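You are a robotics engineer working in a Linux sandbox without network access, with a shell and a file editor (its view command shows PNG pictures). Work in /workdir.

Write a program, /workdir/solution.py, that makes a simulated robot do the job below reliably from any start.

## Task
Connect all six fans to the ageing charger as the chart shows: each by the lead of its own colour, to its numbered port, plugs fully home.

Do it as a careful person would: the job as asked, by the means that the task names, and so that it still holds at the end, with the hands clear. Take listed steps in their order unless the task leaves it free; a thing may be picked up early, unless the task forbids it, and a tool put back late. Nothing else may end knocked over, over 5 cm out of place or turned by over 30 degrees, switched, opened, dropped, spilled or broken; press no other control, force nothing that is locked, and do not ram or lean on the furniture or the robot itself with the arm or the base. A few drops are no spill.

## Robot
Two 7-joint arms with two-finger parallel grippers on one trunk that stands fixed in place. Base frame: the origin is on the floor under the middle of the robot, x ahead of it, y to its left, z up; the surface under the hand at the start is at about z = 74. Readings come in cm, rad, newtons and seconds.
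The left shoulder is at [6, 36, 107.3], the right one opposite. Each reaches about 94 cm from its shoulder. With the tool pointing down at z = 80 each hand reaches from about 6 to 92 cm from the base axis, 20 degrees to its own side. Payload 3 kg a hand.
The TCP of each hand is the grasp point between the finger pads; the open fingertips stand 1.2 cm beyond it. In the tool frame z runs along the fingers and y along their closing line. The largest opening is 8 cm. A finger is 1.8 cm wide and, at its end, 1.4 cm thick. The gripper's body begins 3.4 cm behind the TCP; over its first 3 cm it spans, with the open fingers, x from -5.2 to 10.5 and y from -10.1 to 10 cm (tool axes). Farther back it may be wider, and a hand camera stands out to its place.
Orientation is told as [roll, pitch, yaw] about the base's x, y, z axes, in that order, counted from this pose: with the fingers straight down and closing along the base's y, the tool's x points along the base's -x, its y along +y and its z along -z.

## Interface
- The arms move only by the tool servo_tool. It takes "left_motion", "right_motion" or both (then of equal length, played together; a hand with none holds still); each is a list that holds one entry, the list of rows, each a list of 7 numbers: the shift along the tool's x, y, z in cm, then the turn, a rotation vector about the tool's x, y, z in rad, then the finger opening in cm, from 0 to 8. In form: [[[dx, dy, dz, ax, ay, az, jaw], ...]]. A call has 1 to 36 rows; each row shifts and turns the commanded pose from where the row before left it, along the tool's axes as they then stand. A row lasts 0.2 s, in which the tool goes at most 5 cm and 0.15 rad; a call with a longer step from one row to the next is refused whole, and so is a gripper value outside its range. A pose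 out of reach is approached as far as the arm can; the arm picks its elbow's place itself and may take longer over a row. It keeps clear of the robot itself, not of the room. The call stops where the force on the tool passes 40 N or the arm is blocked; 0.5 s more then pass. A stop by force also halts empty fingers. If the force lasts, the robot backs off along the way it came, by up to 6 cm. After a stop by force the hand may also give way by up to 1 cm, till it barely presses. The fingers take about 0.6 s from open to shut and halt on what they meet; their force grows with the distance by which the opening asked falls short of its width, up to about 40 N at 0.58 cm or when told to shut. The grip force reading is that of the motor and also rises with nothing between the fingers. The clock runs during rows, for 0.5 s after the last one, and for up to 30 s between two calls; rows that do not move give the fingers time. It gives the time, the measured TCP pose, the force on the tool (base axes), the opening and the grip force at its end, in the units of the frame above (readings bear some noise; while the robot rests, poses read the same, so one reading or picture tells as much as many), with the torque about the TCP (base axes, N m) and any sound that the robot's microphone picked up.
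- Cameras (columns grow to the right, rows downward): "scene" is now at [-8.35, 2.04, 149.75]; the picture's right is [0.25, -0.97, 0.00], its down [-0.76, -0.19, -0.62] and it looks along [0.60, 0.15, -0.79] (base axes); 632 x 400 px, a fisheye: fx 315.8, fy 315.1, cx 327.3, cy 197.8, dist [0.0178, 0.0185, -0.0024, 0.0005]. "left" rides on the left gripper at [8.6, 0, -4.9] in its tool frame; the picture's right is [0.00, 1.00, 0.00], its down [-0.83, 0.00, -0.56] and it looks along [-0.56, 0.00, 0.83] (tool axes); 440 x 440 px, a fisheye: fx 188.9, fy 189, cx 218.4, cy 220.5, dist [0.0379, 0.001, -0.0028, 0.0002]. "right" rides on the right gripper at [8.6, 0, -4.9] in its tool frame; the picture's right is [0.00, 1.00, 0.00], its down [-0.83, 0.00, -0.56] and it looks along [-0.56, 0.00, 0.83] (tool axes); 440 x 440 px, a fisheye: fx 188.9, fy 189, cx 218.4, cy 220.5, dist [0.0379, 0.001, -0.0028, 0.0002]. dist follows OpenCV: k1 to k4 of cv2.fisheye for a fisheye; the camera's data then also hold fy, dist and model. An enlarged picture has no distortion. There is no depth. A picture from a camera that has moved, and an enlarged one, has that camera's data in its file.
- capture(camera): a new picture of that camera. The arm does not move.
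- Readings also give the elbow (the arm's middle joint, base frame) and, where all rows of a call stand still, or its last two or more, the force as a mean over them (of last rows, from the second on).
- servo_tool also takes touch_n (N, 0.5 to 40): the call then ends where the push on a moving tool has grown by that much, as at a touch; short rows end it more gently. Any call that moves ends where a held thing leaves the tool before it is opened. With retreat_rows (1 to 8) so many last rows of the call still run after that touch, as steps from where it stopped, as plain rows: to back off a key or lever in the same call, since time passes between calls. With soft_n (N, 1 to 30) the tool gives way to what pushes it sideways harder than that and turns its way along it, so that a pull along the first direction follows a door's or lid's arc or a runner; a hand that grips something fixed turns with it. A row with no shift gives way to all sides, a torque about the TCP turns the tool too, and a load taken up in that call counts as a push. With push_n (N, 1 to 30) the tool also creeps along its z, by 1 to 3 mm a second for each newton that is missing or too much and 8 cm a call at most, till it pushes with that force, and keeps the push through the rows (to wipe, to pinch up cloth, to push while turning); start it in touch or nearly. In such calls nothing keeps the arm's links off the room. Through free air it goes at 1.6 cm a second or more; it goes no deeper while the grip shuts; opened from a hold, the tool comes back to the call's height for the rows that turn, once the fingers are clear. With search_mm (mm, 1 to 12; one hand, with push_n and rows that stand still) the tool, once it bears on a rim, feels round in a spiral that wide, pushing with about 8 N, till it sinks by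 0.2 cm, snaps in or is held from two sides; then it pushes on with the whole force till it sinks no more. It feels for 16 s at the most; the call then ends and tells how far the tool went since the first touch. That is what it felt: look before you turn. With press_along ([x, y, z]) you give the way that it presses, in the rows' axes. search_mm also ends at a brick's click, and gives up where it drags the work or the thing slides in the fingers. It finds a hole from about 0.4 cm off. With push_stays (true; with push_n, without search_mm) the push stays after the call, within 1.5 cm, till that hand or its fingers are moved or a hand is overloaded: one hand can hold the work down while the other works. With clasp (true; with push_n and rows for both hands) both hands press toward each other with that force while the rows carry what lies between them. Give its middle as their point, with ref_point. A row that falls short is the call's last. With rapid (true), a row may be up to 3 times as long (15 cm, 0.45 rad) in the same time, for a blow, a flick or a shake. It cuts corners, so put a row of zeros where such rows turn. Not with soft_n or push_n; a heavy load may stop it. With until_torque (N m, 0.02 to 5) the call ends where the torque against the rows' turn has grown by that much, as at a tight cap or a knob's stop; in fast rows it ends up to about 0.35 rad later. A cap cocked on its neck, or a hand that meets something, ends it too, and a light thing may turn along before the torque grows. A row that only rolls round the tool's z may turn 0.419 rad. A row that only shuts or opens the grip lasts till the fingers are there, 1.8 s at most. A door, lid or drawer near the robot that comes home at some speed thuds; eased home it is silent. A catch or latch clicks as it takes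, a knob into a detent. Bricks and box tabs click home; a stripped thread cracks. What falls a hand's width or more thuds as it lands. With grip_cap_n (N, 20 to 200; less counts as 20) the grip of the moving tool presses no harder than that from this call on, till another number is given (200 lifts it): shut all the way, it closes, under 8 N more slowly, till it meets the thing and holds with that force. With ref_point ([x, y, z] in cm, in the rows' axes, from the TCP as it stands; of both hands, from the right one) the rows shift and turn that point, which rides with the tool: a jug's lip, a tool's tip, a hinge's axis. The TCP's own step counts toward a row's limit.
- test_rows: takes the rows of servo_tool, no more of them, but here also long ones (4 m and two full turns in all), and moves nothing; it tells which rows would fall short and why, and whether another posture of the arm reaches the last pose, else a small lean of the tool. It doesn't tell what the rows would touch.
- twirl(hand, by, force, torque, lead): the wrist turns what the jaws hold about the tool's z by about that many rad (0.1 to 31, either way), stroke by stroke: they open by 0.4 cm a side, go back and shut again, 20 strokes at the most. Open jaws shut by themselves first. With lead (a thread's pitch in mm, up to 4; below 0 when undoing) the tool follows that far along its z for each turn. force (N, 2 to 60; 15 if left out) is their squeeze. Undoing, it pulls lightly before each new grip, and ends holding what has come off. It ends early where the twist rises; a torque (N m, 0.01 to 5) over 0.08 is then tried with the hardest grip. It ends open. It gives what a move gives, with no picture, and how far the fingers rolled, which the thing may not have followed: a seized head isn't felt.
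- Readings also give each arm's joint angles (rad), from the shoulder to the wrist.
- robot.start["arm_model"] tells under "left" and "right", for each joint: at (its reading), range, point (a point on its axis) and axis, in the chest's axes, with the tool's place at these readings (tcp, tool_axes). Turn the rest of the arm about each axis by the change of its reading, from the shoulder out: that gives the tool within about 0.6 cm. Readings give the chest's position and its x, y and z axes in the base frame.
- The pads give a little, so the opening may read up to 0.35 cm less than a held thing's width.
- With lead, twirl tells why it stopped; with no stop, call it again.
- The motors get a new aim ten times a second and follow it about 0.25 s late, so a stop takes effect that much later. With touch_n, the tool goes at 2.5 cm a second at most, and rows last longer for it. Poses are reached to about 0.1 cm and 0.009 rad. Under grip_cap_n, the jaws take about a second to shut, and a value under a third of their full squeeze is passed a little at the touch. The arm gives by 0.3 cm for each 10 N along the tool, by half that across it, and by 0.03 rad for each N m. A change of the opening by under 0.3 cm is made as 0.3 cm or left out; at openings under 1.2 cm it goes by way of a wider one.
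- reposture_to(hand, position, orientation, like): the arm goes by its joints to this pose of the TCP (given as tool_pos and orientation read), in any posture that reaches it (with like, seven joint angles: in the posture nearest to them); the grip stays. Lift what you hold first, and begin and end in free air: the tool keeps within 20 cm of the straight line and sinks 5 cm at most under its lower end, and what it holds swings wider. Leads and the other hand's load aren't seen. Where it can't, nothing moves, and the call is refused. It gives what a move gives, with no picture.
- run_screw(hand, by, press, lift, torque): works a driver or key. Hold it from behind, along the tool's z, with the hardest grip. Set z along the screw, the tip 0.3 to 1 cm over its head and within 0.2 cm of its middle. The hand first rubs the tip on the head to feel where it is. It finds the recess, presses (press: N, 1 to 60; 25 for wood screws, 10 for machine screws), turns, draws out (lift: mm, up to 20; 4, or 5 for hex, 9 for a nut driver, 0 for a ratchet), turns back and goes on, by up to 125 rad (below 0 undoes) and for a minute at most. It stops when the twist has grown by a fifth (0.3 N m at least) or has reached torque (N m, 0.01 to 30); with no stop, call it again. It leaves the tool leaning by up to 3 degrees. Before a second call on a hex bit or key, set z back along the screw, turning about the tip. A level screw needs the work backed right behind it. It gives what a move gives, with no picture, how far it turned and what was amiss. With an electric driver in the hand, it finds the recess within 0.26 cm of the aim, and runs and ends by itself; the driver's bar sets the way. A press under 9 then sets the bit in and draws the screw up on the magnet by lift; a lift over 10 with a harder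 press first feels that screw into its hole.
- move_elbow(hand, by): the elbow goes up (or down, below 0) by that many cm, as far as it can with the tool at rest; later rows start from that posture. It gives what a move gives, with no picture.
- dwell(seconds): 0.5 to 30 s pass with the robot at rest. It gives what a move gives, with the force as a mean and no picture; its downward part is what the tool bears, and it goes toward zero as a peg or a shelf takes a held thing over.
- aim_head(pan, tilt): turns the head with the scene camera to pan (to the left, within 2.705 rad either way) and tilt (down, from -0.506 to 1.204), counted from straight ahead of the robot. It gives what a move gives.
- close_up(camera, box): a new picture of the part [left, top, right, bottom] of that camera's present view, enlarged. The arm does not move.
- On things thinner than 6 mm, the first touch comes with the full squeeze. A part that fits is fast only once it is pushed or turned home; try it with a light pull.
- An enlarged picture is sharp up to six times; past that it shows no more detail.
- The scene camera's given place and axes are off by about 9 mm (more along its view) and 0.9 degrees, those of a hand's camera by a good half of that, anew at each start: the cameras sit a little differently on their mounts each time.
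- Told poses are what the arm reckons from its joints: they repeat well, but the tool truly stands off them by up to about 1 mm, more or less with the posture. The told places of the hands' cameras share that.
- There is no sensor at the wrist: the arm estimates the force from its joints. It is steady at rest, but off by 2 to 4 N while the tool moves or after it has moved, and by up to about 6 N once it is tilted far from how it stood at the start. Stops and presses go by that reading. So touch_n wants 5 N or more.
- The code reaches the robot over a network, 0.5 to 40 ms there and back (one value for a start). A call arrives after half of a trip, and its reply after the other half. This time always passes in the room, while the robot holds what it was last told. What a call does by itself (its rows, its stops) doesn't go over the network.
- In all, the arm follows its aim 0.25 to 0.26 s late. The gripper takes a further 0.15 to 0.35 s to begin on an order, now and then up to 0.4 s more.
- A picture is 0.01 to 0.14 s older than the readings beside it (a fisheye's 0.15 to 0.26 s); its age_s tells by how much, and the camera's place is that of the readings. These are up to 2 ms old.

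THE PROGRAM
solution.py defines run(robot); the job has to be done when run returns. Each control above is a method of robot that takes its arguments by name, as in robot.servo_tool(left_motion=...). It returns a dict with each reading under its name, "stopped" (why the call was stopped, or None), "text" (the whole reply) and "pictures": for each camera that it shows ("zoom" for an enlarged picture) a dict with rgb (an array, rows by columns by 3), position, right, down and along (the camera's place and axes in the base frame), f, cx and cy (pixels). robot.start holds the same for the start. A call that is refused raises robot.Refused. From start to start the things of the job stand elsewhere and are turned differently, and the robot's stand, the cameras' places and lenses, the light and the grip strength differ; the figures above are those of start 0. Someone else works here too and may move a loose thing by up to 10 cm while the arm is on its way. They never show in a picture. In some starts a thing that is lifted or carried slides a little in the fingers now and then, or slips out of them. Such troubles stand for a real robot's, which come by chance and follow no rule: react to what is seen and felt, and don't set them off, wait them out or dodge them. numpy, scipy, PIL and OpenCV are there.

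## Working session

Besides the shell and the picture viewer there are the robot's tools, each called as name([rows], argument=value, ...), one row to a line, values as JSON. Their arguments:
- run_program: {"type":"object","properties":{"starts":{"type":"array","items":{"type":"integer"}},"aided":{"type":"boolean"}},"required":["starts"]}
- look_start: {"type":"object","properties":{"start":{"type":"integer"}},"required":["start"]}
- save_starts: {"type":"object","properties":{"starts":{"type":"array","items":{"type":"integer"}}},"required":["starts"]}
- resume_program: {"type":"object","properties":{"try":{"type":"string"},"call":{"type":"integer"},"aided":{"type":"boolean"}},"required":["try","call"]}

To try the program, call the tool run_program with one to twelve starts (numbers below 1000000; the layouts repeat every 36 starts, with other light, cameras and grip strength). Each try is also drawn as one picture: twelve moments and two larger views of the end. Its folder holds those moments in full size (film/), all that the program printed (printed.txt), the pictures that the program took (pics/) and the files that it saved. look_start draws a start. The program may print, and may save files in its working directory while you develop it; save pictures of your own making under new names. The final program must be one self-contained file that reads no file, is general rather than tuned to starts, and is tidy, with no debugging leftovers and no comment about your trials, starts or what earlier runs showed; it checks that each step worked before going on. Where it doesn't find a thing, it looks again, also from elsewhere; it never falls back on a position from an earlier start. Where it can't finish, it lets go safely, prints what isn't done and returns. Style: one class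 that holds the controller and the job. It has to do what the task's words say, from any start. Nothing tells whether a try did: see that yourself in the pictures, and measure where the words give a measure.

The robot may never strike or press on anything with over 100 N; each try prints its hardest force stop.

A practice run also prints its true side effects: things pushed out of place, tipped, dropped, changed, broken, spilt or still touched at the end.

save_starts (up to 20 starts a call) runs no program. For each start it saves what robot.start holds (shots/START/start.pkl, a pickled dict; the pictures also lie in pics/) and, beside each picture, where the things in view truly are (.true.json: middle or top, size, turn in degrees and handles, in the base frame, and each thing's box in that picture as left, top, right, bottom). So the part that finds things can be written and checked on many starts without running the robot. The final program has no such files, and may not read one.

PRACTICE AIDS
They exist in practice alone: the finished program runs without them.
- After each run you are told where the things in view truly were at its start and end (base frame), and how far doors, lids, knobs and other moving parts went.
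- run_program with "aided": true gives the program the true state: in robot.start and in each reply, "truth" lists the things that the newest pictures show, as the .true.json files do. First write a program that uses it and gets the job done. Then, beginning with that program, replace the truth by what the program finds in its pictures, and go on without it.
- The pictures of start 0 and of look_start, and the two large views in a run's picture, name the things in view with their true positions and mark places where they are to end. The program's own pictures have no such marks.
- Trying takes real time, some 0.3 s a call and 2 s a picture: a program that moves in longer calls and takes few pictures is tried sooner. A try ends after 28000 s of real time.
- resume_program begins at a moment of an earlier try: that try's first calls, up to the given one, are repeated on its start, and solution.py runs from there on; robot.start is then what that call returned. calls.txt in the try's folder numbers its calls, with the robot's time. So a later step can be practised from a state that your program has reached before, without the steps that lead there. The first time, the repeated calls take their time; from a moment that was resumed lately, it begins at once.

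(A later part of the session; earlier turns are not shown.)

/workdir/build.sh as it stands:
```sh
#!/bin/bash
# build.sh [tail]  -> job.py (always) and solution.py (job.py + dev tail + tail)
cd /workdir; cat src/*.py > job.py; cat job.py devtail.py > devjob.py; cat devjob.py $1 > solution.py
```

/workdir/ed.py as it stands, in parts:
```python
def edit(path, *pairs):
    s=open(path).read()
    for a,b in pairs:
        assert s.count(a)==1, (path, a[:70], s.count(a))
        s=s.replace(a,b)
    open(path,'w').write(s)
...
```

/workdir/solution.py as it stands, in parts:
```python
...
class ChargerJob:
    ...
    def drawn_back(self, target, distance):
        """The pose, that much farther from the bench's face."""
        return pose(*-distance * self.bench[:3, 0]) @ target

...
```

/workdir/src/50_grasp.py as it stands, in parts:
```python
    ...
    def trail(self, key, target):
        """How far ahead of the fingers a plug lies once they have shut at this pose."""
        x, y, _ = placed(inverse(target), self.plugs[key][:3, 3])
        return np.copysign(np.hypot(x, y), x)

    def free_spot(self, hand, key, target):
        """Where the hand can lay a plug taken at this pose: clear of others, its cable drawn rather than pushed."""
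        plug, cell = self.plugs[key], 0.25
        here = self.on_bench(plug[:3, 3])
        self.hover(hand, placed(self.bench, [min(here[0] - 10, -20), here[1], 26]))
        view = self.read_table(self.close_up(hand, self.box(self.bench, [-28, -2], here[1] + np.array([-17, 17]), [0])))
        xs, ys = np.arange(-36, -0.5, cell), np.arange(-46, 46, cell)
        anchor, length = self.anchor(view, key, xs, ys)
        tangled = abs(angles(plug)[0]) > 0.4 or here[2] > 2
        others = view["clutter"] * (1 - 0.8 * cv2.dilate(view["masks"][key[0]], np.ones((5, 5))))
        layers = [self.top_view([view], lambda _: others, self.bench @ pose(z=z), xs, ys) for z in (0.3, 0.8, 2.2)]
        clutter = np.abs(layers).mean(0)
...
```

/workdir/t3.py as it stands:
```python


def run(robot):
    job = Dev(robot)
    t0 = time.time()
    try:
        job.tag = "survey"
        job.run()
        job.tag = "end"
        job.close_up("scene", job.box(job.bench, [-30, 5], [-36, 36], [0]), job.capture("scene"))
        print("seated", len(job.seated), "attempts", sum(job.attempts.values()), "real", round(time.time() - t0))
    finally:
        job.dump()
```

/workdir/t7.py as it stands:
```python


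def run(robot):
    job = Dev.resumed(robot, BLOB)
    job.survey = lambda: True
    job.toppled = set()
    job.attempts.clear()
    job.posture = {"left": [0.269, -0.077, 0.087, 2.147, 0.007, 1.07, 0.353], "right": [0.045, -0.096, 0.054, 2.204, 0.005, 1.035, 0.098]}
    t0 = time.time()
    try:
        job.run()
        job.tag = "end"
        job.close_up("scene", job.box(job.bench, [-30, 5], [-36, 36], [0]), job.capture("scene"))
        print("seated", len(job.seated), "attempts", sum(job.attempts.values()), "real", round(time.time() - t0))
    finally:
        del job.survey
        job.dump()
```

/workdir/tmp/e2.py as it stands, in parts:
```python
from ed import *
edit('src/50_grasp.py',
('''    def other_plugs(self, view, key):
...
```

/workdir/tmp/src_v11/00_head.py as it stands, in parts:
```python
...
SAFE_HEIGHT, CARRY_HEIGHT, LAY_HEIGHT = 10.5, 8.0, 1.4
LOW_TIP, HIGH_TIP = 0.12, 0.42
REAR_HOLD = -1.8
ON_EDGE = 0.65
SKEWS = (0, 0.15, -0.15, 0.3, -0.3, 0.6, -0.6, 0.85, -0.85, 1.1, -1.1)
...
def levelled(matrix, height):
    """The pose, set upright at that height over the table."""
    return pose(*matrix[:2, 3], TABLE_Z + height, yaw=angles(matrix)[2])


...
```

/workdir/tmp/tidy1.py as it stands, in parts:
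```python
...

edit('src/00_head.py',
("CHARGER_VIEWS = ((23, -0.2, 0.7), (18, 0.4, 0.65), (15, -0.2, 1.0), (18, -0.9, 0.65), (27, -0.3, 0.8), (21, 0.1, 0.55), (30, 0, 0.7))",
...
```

```bash
cd /workdir && grep -v " step \| pads \| seat " runs/066_start406/notes.txt | cut -c1-260 | head -150
```

```text
591 #451 ===== ('green', 'wide') 139.0 132.52
600 #459 inspect ('green', 'wide') right 1.0 [-3.468  5.153  0.449] [-0.002  0.015  1.479]
600 #459 grip None
600 #459 ===== ('green', 'wide') 139.0 129.88
615 #468 inspect ('green', 'wide') left 0.983 [-3.459  5.107  0.428] [-0.009  0.029  1.474]
615 #468 grip None
622 #474 farther [array([-5.139, -4.446,  0.303]), array([-5.864, -5.612,  0.421]), array([-6.705, -6.725,  0.666]), array([-7.717, -7.558,  0.987]), array([-8.787, -7.94 ,  1.265])]
622 #474 grip (np.float64(6.73), -11.0, np.float64(0.94), np.float64(1.4), False, array([ 0.03 , -0.004, -1.13 ]))
625 #476 anchor [-13.  -9.] 18.0 False
625 #476 entry None
634 #479 down [ 0.007 -0.04   0.028] [0.048 0.036 0.012]
635 #480 took 0.2 [ 9.389  0.903 -1.701]
635 #480 unhook 0.0
637 #481 lay [-17.513  15.754   1.4  ] 1.13
672 #504 ===== ('white', 'wide') 138.88 133.0
681 #512 inspect ('white', 'wide') right 0.9 [-13.673  -1.976   0.579] [-0.002  0.104  0.441]
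681 #512 grip (np.float64(2.0), -0.5, np.float64(0.35), np.float64(2.4), False, array([ 0.002,  0.   , -0.   ]))
685 #514 anchor [-19.5  -17.25] 18.0 False
685 #514 entry None
690 #517 down [-0.026 -0.019 -0.009] [-0.051  0.013 -0.033]
691 #518 took 1.53 [ 0.55   0.    -0.884]
691 #518 unhook -1.175
693 #519 lay [-16.681   0.034   1.4  ] 1.202
729 #542 ===== ('white', 'wide') 138.89 132.99
738 #550 inspect ('white', 'wide') right 0.832 [-16.623   0.698   0.603] [0.043 0.111 1.09 ]
738 #550 grip (np.float64(0.0), -1.8, np.float64(0.49), np.float64(2.43), np.True_, array([-0.043,  0.   ,  0.   ]))
738 #550 entry None
746 #553 down [0.022 0.013 0.008] [ 0.041 -0.053  0.059]
747 #554 took 1.51 [ 1.761  0.001 -0.953]
747 #554 unhook 0.0
752 #558 held 0.969 1.51 [ 1.747  0.063 -0.96 ] [-0.001  0.005  0.008] prior [ 1.761  0.001 -0.953] [-0.    -0.001  0.001]
752 #558 mouth [-0.    0.05  0.05]
762 #566 push [np.float64(0.07616106811121647), np.float64(15.601361225514344)] [ 0.076  0.005 -0.025] [-15.6  -0.9   1.5] snap
768 #571 ===== ('blue', 'wide') 138.91 131.2
776 #579 inspect ('blue', 'wide') right 0.884 [-5.903 21.984  0.453] [-0.014  0.017 -0.445]
776 #579 grip (np.float64(0.93), -1.8, np.float64(0.12), np.float64(2.7), np.True_, array([ 0.011, -0.019,  0.15 ]))
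776 #579 entry [-0.5  0.5]
790 #589 down [ 0.007 -0.02  -0.003] [-0.034  0.021  0.04 ]
791 #590 took 1.53 [ 1.813 -0.146 -0.917]
791 #590 unhook -3.409
797 #594 held 0.97 1.53 [ 1.847 -0.116 -0.895] [ 0.001  0.009 -0.153] prior [ 1.813 -0.146 -0.917] [ 0.     0.019 -0.146]
797 #594 mouth [-0.    0.03  0.05]
806 #602 push [np.float64(0.019826310072206203), np.float64(16.00595926324588)] [ 0.025  0.037 -0.072] [-16.   -3.9   0.3] snap
811 #607 ===== ('green', 'wide') 138.91 130.42
820 #614 ===== ('green', 'wide') 138.91 139.5
830 #622 inspect ('green', 'wide') right 0.959 [-3.04   9.513  1.147] [ 1.55   0.276 -2.899]
830 #622 topple 1.0 0 [(False, True), (False, False)]
830 #622 grip None
830 #622 ===== ('pink', 'wide') 138.91 135.3
843 #632 inspect ('pink', 'wide') right 0.971 [ -3.85  -30.455   0.441] [0.037 0.01  0.005]
843 #632 grip (np.float64(0.01), -1.8, np.float64(0.13), np.float64(2.43), np.True_, array([-0.037, -0.004,  0.   ]))
843 #632 entry [ 0.  -0.5]
854 #641 down [ 0.02   0.03  -0.037] [ 0.041  0.1   -0.035]
855 #642 took 0.41 [ 1.667 -0.002 -0.869]
855 #642 unhook 0.0
857 #643 lay [ -5.645 -30.461   1.397] 0.005
866 #650 ===== ('pink', 'wide') 138.91 135.1
874 #658 inspect ('pink', 'wide') right 0.858 [ -2.461 -30.201   0.433] [-0.028  0.01  -0.516]
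874 #658 grip (np.float64(5.2), -6.0, np.float64(0.05), np.float64(1.68), False, array([ 0.028, -0.01 ,  0.002]))
878 #660 anchor [-20.   -20.75] 18.0 False
878 #660 entry [ 1.  -1.5]
888 #667 down [-0.002  0.022 -0.022] [ 0.009 -0.032  0.05 ]
889 #668 took 0.2 [ 7.472 -0.    -0.888]
889 #668 unhook 0.0
891 #669 lay [-13.698 -27.929   1.4  ] -0.533
900 #676 ===== ('pink', 'wide') 138.91 137.61
909 #684 inspect ('pink', 'wide') right 1.0 [ -6.668 -30.783   0.459] [ 0.009  0.017 -0.198]
909 #684 grip (np.float64(0.0), -1.8, np.float64(0.13), np.float64(2.41), np.True_, array([-0.009,  0.   ,  0.   ]))
909 #684 entry None
914 #687 down [-0.093  0.038 -0.001] [-0.036 -0.005 -0.035]
916 #688 took 1.51 [ 1.823 -0.002 -0.809]
916 #688 unhook 0.0
922 #692 held 1.0 1.51 [ 1.783  0.027 -0.809] [ 0.004 -0.004  0.014] prior [ 1.823 -0.002 -0.809] [ 0.     0.001 -0.002]
922 #692 mouth [-0.    0.05  0.02]
932 #701 push [np.float64(-0.30526370130849667), np.float64(28.803185121298256)] [-0.194 -0.058 -0.081] [-28.8  -2.1   2.8] None
939 #706 pressing ('pink', 'wide')
946 #711 push [np.float64(0.06527729336635299), np.float64(18.10335097517821)] [ 0.065  0.015 -0.023] [-18.1  -2.2   2.3] snap
950 #716 ===== ('green', 'wide') 138.91 132.39
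964 #725 inspect ('green', 'wide') left 0.961 [-3.031  9.447  1.068] [ 1.531  0.283 -2.9  ]
964 #725 topple 1.0 0 [(False, False), (False, False)]
964 #725 grip None
964 #725 ===== ('green', 'wide') 130.31 139.71
980 #734 inspect ('green', 'wide') right 0.957 [-3.052  9.486  1.099] [ 1.525  0.287 -2.897]
980 #734 topple 1.0 0 [(False, False), (False, False)]
980 #734 grip None
980 #734 ===== ('green', 'wide') 138.59 130.38
995 #743 inspect ('green', 'wide') left 0.961 [-3.028  9.458  1.101] [ 1.533  0.285 -2.899]
995 #743 topple 1.0 0 [(False, False), (False, False)]
995 #743 grip None
995 #743 ===== ('green', 'wide') 130.1 139.71
1011 #752 inspect ('green', 'wide') right 0.966 [-3.046  9.511  1.154] [ 1.526  0.285 -2.897]
1011 #752 topple 1.0 0 [(False, True), (False, False)]
1011 #752 grip None
1011 #752 ===== ('green', 'wide') 138.0 130.51
1027 #761 inspect ('green', 'wide') left 0.966 [-3.034  9.452  1.098] [ 1.531  0.288 -2.899]
1027 #761 topple 1.0 0 [(False, False), (False, False)]
1027 #761 grip None
1027 #761 ===== ('green', 'wide') 129.71 139.6
1043 #770 inspect ('green', 'wide') right 0.961 [-3.056  9.495  1.119] [ 1.528  0.29  -2.897]
1043 #770 topple 1.0 0 [(False, False), (False, False)]
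1043 #770 grip None
1043 #770 ===== ('green', 'wide') 137.19 130.61
1059 #779 inspect ('green', 'wide') left 0.966 [-3.031  9.462  1.126] [ 1.532  0.289 -2.899]
1059 #779 topple 1.0 0 [(False, False), (False, False)]
1059 #779 grip None
1059 #779 ===== ('green', 'wide') 129.11 139.51
1075 #788 inspect ('green', 'wide') right 0.953 [-3.062  9.523  1.168] [ 1.528  0.278 -2.9  ]
1075 #788 topple 1.0 0 [(False, False), (False, False)]
1075 #788 grip None
1075 #788 ===== ('green', 'wide') 136.01 130.51
1091 #797 inspect ('green', 'wide') left 0.931 [-3.032  9.467  1.126] [ 1.543  0.277 -2.897]
1091 #797 topple 1.0 0 [(False, False), (False, False)]
1091 #797 grip None
1091 #797 ===== ('green', 'wide') 128.19 139.3
1107 #806 inspect ('green', 'wide') right 0.957 [-3.063  9.517  1.123] [ 1.53   0.281 -2.899]
1107 #806 topple 1.0 0 [(False, False), (False, False)]
1107 #806 grip None
1107 #806 ===== ('green', 'wide') 134.19 130.51
1123 #815 inspect ('green', 'wide') left 0.957 [-3.038  9.441  1.1  ] [ 1.535  0.287 -2.899]
1123 #815 topple 1.0 0 [(False, False), (False, False)]
1123 #815 grip None
1123 #815 ===== ('green', 'wide') 127.69 139.1
1139 #824 inspect ('green', 'wide') right 0.957 [-3.088  9.531  1.189] [ 1.53   0.283 -2.899]
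1139 #824 topple 1.0 0 [(False, False), (False, False)]
1139 #824 grip None
1175 #846 pressing ('pink', 'narrow')
1180 #850 push [np.float64(0.05844274193674087), np.float64(16.70044023171157)] [ 0.058 -0.015 -0.033] [-16.7  -0.3   0.7] None
```

```bash
cd /workdir && cat > tmp/e3.py <<'EOF'
from ed import *
edit('src/50_grasp.py',
('''        plug, cell = self.plugs[key], 0.25
''','''        if abs(self.trail(key, target)) > LONG_TRAIL:
            return levelled(self.drawn_back(target, LONG_TRAIL + 2), LAY_HEIGHT)
        plug, cell = self.plugs[key], 0.25
'''))
edit('src/00_head.py',('REAR_HOLD = -1.8\n','REAR_HOLD, LONG_TRAIL = -1.8, 10.0\n'))
EOF
PYTHONPATH=$PYTHONPATH:. python3 tmp/e3.py && python3 mkres.py 061_start406 451 t7.py >/dev/null && python3 -c "import ast;ast.parse(open('solution.py').read())"
```

```text
(no output)
```

resume_program(try="runs/061_start406", call=451)

```text
start 406: the program ran to its end; ended at 1312 s after 542 calls; force stops 0; side effects: none; picture: runs/067_start406/film.png
truly, at the start (base frame, cm): blue charge lead middle [45.5, 21.7, 74.2]; blue wide plug middle [57.1, 13.9, 74.4], turned -116.0 degrees; blue narrow plug middle [58.8, 17.5, 74.4], turned -116.0 degrees; yellow charge lead middle [43.0, 8.3, 74.2]; yellow wide plug middle [56.7, 5.7, 74.4], turned -92.0 degrees; yellow narrow plug middle [56.8, 9.7, 74.4], turned -92.0 degrees; green charge lead middle [44.1, -1.9, 74.3]; green wide plug middle [58.2, -2.3, 74.4], turned -86.0 degrees; green narrow plug middle [57.3, 1.4, 74.4], turned -74.0 degrees; purple charge lead middle [45.0, -8.1, 74.2]; purple wide plug middle [58.2, -9.9, 74.4], turned -93.0 degrees; purple narrow plug middle [57.9, -13.7, 74.4], turned -101.0 degrees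; white charge lead middle [44.2, -27.1, 74.2]; white wide plug middle [55.1, -18.4, 74.4], turned -60.0 degrees; white narrow plug middle [57.1, -21.8, 74.4], turned -60.0 degrees; pink charge lead middle [45.5, -41.6, 74.2]
truly, at the end (base frame, cm): blue charge lead middle [49.7, 8.6, 75.9]; blue wide plug middle [61.7, -3.6, 78.0], turned -86.0 degrees; blue narrow plug middle [61.9, 20.5, 78.9], turned -90.0 degrees; yellow charge lead middle [49.7, 1.8, 75.6]; yellow wide plug middle [61.7, -9.5, 78.0], turned -90.0 degrees; yellow narrow plug middle [61.9, 13.5, 79.0], turned -90.0 degrees; green charge lead middle [53.5, -5.0, 76.4]; green wide plug middle [61.7, -0.5, 77.9], turned -90.0 degrees; green narrow plug middle [61.9, 6.4, 79.0], turned -90.0 degrees; purple charge lead middle [52.7, -16.2, 75.9]; purple wide plug middle [61.7, -15.5, 78.0], turned -90.0 degrees; purple narrow plug middle [61.9, -22.5, 79.0], turned -90.0 degrees; white charge lead middle [51.2, -17.5, 75.9]; white wide plug middle [61.7, -6.6, 78.0], turned -87.0 degrees; white narrow plug middle [61.9, -29.4, 79.0], turned -91.0 degrees; pink charge lead middle [52.7, -24.3, 76.8]
All six fans are connected as the chart shows.
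seated 12 attempts 10 real 746
```

```bash
cd /workdir && grep -v " step \| pads \| seat " runs/067_start406/notes.txt | cut -c1-220 | head -110; ./build.sh t3.py
```

```text
591 #451 ===== ('green', 'wide') 138.99 132.5
600 #459 inspect ('green', 'wide') right 0.996 [-3.445  5.144  0.445] [-0.038  0.028  1.477]
600 #459 grip None
600 #459 ===== ('green', 'wide') 139.01 129.81
615 #468 inspect ('green', 'wide') left 0.979 [-3.447  5.114  0.457] [-0.001  0.026  1.472]
615 #468 grip None
622 #474 farther [array([-5.112, -4.42 ,  0.301]), array([-5.86 , -5.599,  0.425]), array([-6.628, -6.665,  0.666]), array([-7.68 , -7.527,  0.982]), array([-8.743, -7.918,  1.284])]
622 #474 grip (np.float64(6.73), -11.0, np.float64(0.96), np.float64(1.4), False, array([ 0.024, -0.01 , -1.119]))
622 #474 entry None
627 #477 down [ 0.011 -0.088 -0.023] [ 0.001 -0.024 -0.017]
628 #478 took 0.22 [ 9.451  0.9   -1.661]
628 #478 unhook 0.0
630 #479 lay [-20.743  -7.918   1.397] 0.353
640 #486 ===== ('white', 'wide') 129.59 139.72
648 #494 inspect ('white', 'wide') left 0.661 [-13.581  -1.996   0.397] [0.067 0.012 0.462]
648 #494 grip (np.float64(3.69), -4.0, np.float64(0.05), np.float64(1.4), False, array([-0.068, -0.004,  0.119]))
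652 #496 anchor [-19.5  -17.25] 18.0 False
652 #496 entry [0. 0.]
663 #503 down [-0.045  0.017 -0.017] [-0.008  0.033  0.03 ]
664 #504 took 0.2 [ 4.708 -0.118 -0.839]
664 #504 unhook -4.5
666 #505 lay [-13.611   4.919   1.4  ] 1.165
699 #528 ===== ('white', 'wide') 139.0 132.9
709 #536 inspect ('white', 'wide') right 0.902 [-11.221   9.165   0.766] [0.015 0.279 1.038]
709 #536 grip (np.float64(0.0), -1.8, np.float64(0.94), np.float64(2.41), np.True_, array([-0.015,  0.   , -0.   ]))
709 #536 entry None
716 #539 down [0.021 0.033 0.047] [-0.019  0.009  0.039]
717 #540 took 1.51 [ 1.816 -0.002 -0.939]
717 #540 unhook -0.0
723 #544 held 0.969 1.51 [ 1.799  0.052 -0.932] [ 0.006 -0.006  0.006] prior [ 1.816 -0.002 -0.939] [-0.     0.001 -0.002]
723 #544 mouth [-0.    0.01  0.03]
733 #552 push [np.float64(0.10733012966278847), np.float64(17.000899730038388)] [ 0.108  0.021 -0.116] [-17.   -0.6   1.7] snap
738 #557 ===== ('blue', 'wide') 139.0 130.99
746 #565 inspect ('blue', 'wide') right 0.889 [-5.895 21.974  0.448] [-0.013  0.011 -0.446]
746 #565 grip (np.float64(0.91), -1.8, np.float64(0.13), np.float64(2.7), np.True_, array([ 0.012, -0.006,  0.15 ]))
746 #565 entry [0.  0.5]
760 #575 down [-0.048 -0.02  -0.039] [-0.02   0.026 -0.006]
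761 #576 took 1.53 [ 1.792 -0.145 -0.873]
761 #576 unhook -3.181
767 #580 held 1.0 1.53 [ 1.849 -0.106 -0.853] [ 0.004  0.002 -0.144] prior [ 1.792 -0.145 -0.873] [ 0.     0.008 -0.145]
767 #580 mouth [-0.    0.02  0.04]
777 #588 push [np.float64(0.026103759867233903), np.float64(17.20488486837545)] [ 0.032  0.039 -0.103] [-17.2  -3.2   1.8] snap
782 #593 ===== ('green', 'wide') 139.0 130.32
791 #601 inspect ('green', 'wide') right 0.996 [-9.312 -3.451  0.751] [0.    0.263 0.91 ]
791 #601 grip (np.float64(2.36), 0.9, np.float64(0.24), np.float64(2.69), False, array([ 0.04 , -0.26 , -0.155]))
794 #603 anchor [-22.75  -4.75] 17.75 False
794 #603 entry [-0.  -0.5]
806 #612 down [-0.005  0.041 -0.019] [-0.012  0.024 -0.02 ]
807 #613 took 1.53 [-0.846  0.    -0.668]
807 #613 unhook 0.0
809 #614 lay [-11.452 -18.675   1.4  ] -0.888
819 #620 ===== ('green', 'wide') 139.0 136.7
828 #628 inspect ('green', 'wide') right 1.0 [-11.895 -18.092   0.482] [ 0.019  0.048 -0.814]
828 #628 grip (np.float64(0.0), -1.8, np.float64(0.27), np.float64(2.41), np.True_, array([-0.019,  0.   ,  0.   ]))
828 #628 entry None
835 #631 down [-0.034 -0.035  0.009] [ 0.042 -0.02   0.007]
836 #632 took 1.51 [ 1.757 -0.002 -0.914]
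836 #632 unhook 0.0
842 #636 held 1.0 1.5 [ 1.613  0.09  -0.875] [ 0.002 -0.039  0.021] prior [ 1.757 -0.002 -0.914] [ 0.     0.001 -0.002]
842 #636 mouth [-0.    0.04  0.03]
852 #644 push [np.float64(-0.12712031757841236), np.float64(17.799519237908804)] [-0.126  0.017 -0.046] [-14.1   1.2  -0.4] snap
857 #649 ===== ('pink', 'wide') 139.0 129.1
866 #657 inspect ('pink', 'wide') right 0.962 [ -3.843 -30.461   0.466] [0.05  0.01  0.007]
866 #657 grip (np.float64(0.01), -1.8, np.float64(0.13), np.float64(2.44), np.True_, array([-0.05 , -0.004,  0.   ]))
866 #657 entry [ 0.  -0.5]
878 #666 down [-0.013  0.01  -0.041] [ 0.013 -0.02  -0.035]
880 #667 took 1.0 [ 1.786  0.002 -0.832]
880 #667 unhook 0.0
882 #668 lay [ -5.638 -30.471   1.397] 0.007
889 #674 ===== ('pink', 'wide') 139.11 135.1
897 #682 inspect ('pink', 'wide') right 0.953 [ -3.246 -30.16    0.457] [ 0.041  0.002 -0.155]
897 #682 grip (np.float64(3.69), -4.0, np.float64(0.05), np.float64(1.4), False, array([-0.041, -0.005, -0.057]))
900 #684 anchor [-21.25 -26.75] 18.0 False
900 #684 entry [ 0.  -0.5]
909 #691 down [-0.027  0.063 -0.028] [-0.03   0.031  0.   ]
910 #692 took 0.22 [ 4.758  0.053 -0.8  ]
910 #692 unhook 0.0
912 #693 lay [-11.312 -36.343   1.4  ] -0.533
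922 #700 ===== ('pink', 'wide') 139.11 136.7
931 #708 inspect ('pink', 'wide') right 0.991 [ -7.18  -38.739   0.497] [ 0.033  0.051 -0.518]
931 #708 grip (np.float64(0.0), -1.8, np.float64(0.28), np.float64(2.43), np.True_, array([-0.033,  0.   ,  0.   ]))
931 #708 entry None
936 #711 down [-0.005  0.009  0.015] [ 0.022 -0.031  0.027]
938 #712 took 1.51 [ 1.777 -0.003 -0.922]
938 #712 unhook 0.0
944 #716 held 1.0 1.51 [ 1.841  0.069 -0.861] [-0.001 -0.037  0.002] prior [ 1.777 -0.003 -0.922] [ 0.     0.001 -0.003]
944 #716 mouth [-0.    0.03  0.04]
954 #724 push [np.float64(-0.27700386330276267), np.float64(20.30549436086845)] [-0.204 -0.02  -0.09 ] [-20.3  -3.6   3.2] snap
992 #751 pressing ('pink', 'wide')
1001 #758 push [np.float64(0.07527728161841488), np.float64(33.3014937152557)] [ 0.105  0.025 -0.023] [-33.3  -1.    5.2] None
1011 #767 pressing ('purple', 'wide')
1017 #771 push [np.float64(0.07066344561060642), np.float64(15.402894296356061)] [ 0.071  0.005 -0.023] [-15.4  -1.9   1.6] None
1027 #780 pressing ('pink', 'narrow')
1035 #786 push [np.float64(0.048442753684678985), np.float64(28.10226624212399)] [ 0.088 -0.015 -0.033] [-28.1  -1.5   3.8] None
1072 #813 pressing ('pink', 'narrow')
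1079 #819 push [np.float64(0.05847339865440077), np.float64(27.401040795773117)] [ 0.108 -0.005 -0.113] [-27.4  -0.7   3.4] None
1116 #846 pressing ('pink', 'narrow')
1123 #852 push [np.float64(0.04845808204350893), np.float64(29.398585908773104)] [ 0.098 -0.025 -0.083] [-29.4   0.9   2.4] None
1160 #879 pressing ('pink', 'narrow')
1169 #886 push [np.float64(0.06851937198295249), np.float64(32.69919516630738)] [ 0.109  0.035 -0.123] [-32.7   0.5   3.1] None
1206 #913 pressing ('pink', 'narrow')
1214 #919 push [np.float64(0.048504067119998766), np.float64(28.19812746776054)] [ 0.098 -0.015 -0.063] [-28.2   1.2   1.5] None
1251 #946 pressing ('yellow', 'wide')
1259 #952 push [np.float64(0.05990646948094372), np.float64(27.100581297446308)] [ 0.09   0.055 -0.053] [-27.1  -0.4   2.6] None
1270 #961 pressing ('pink', 'narrow')
1277 #967 push [np.float64(0.048488738761168826), np.float64(31.700882460572284)] [ 0.098  0.005 -0.153] [-31.7  -0.6   3.6] None
```

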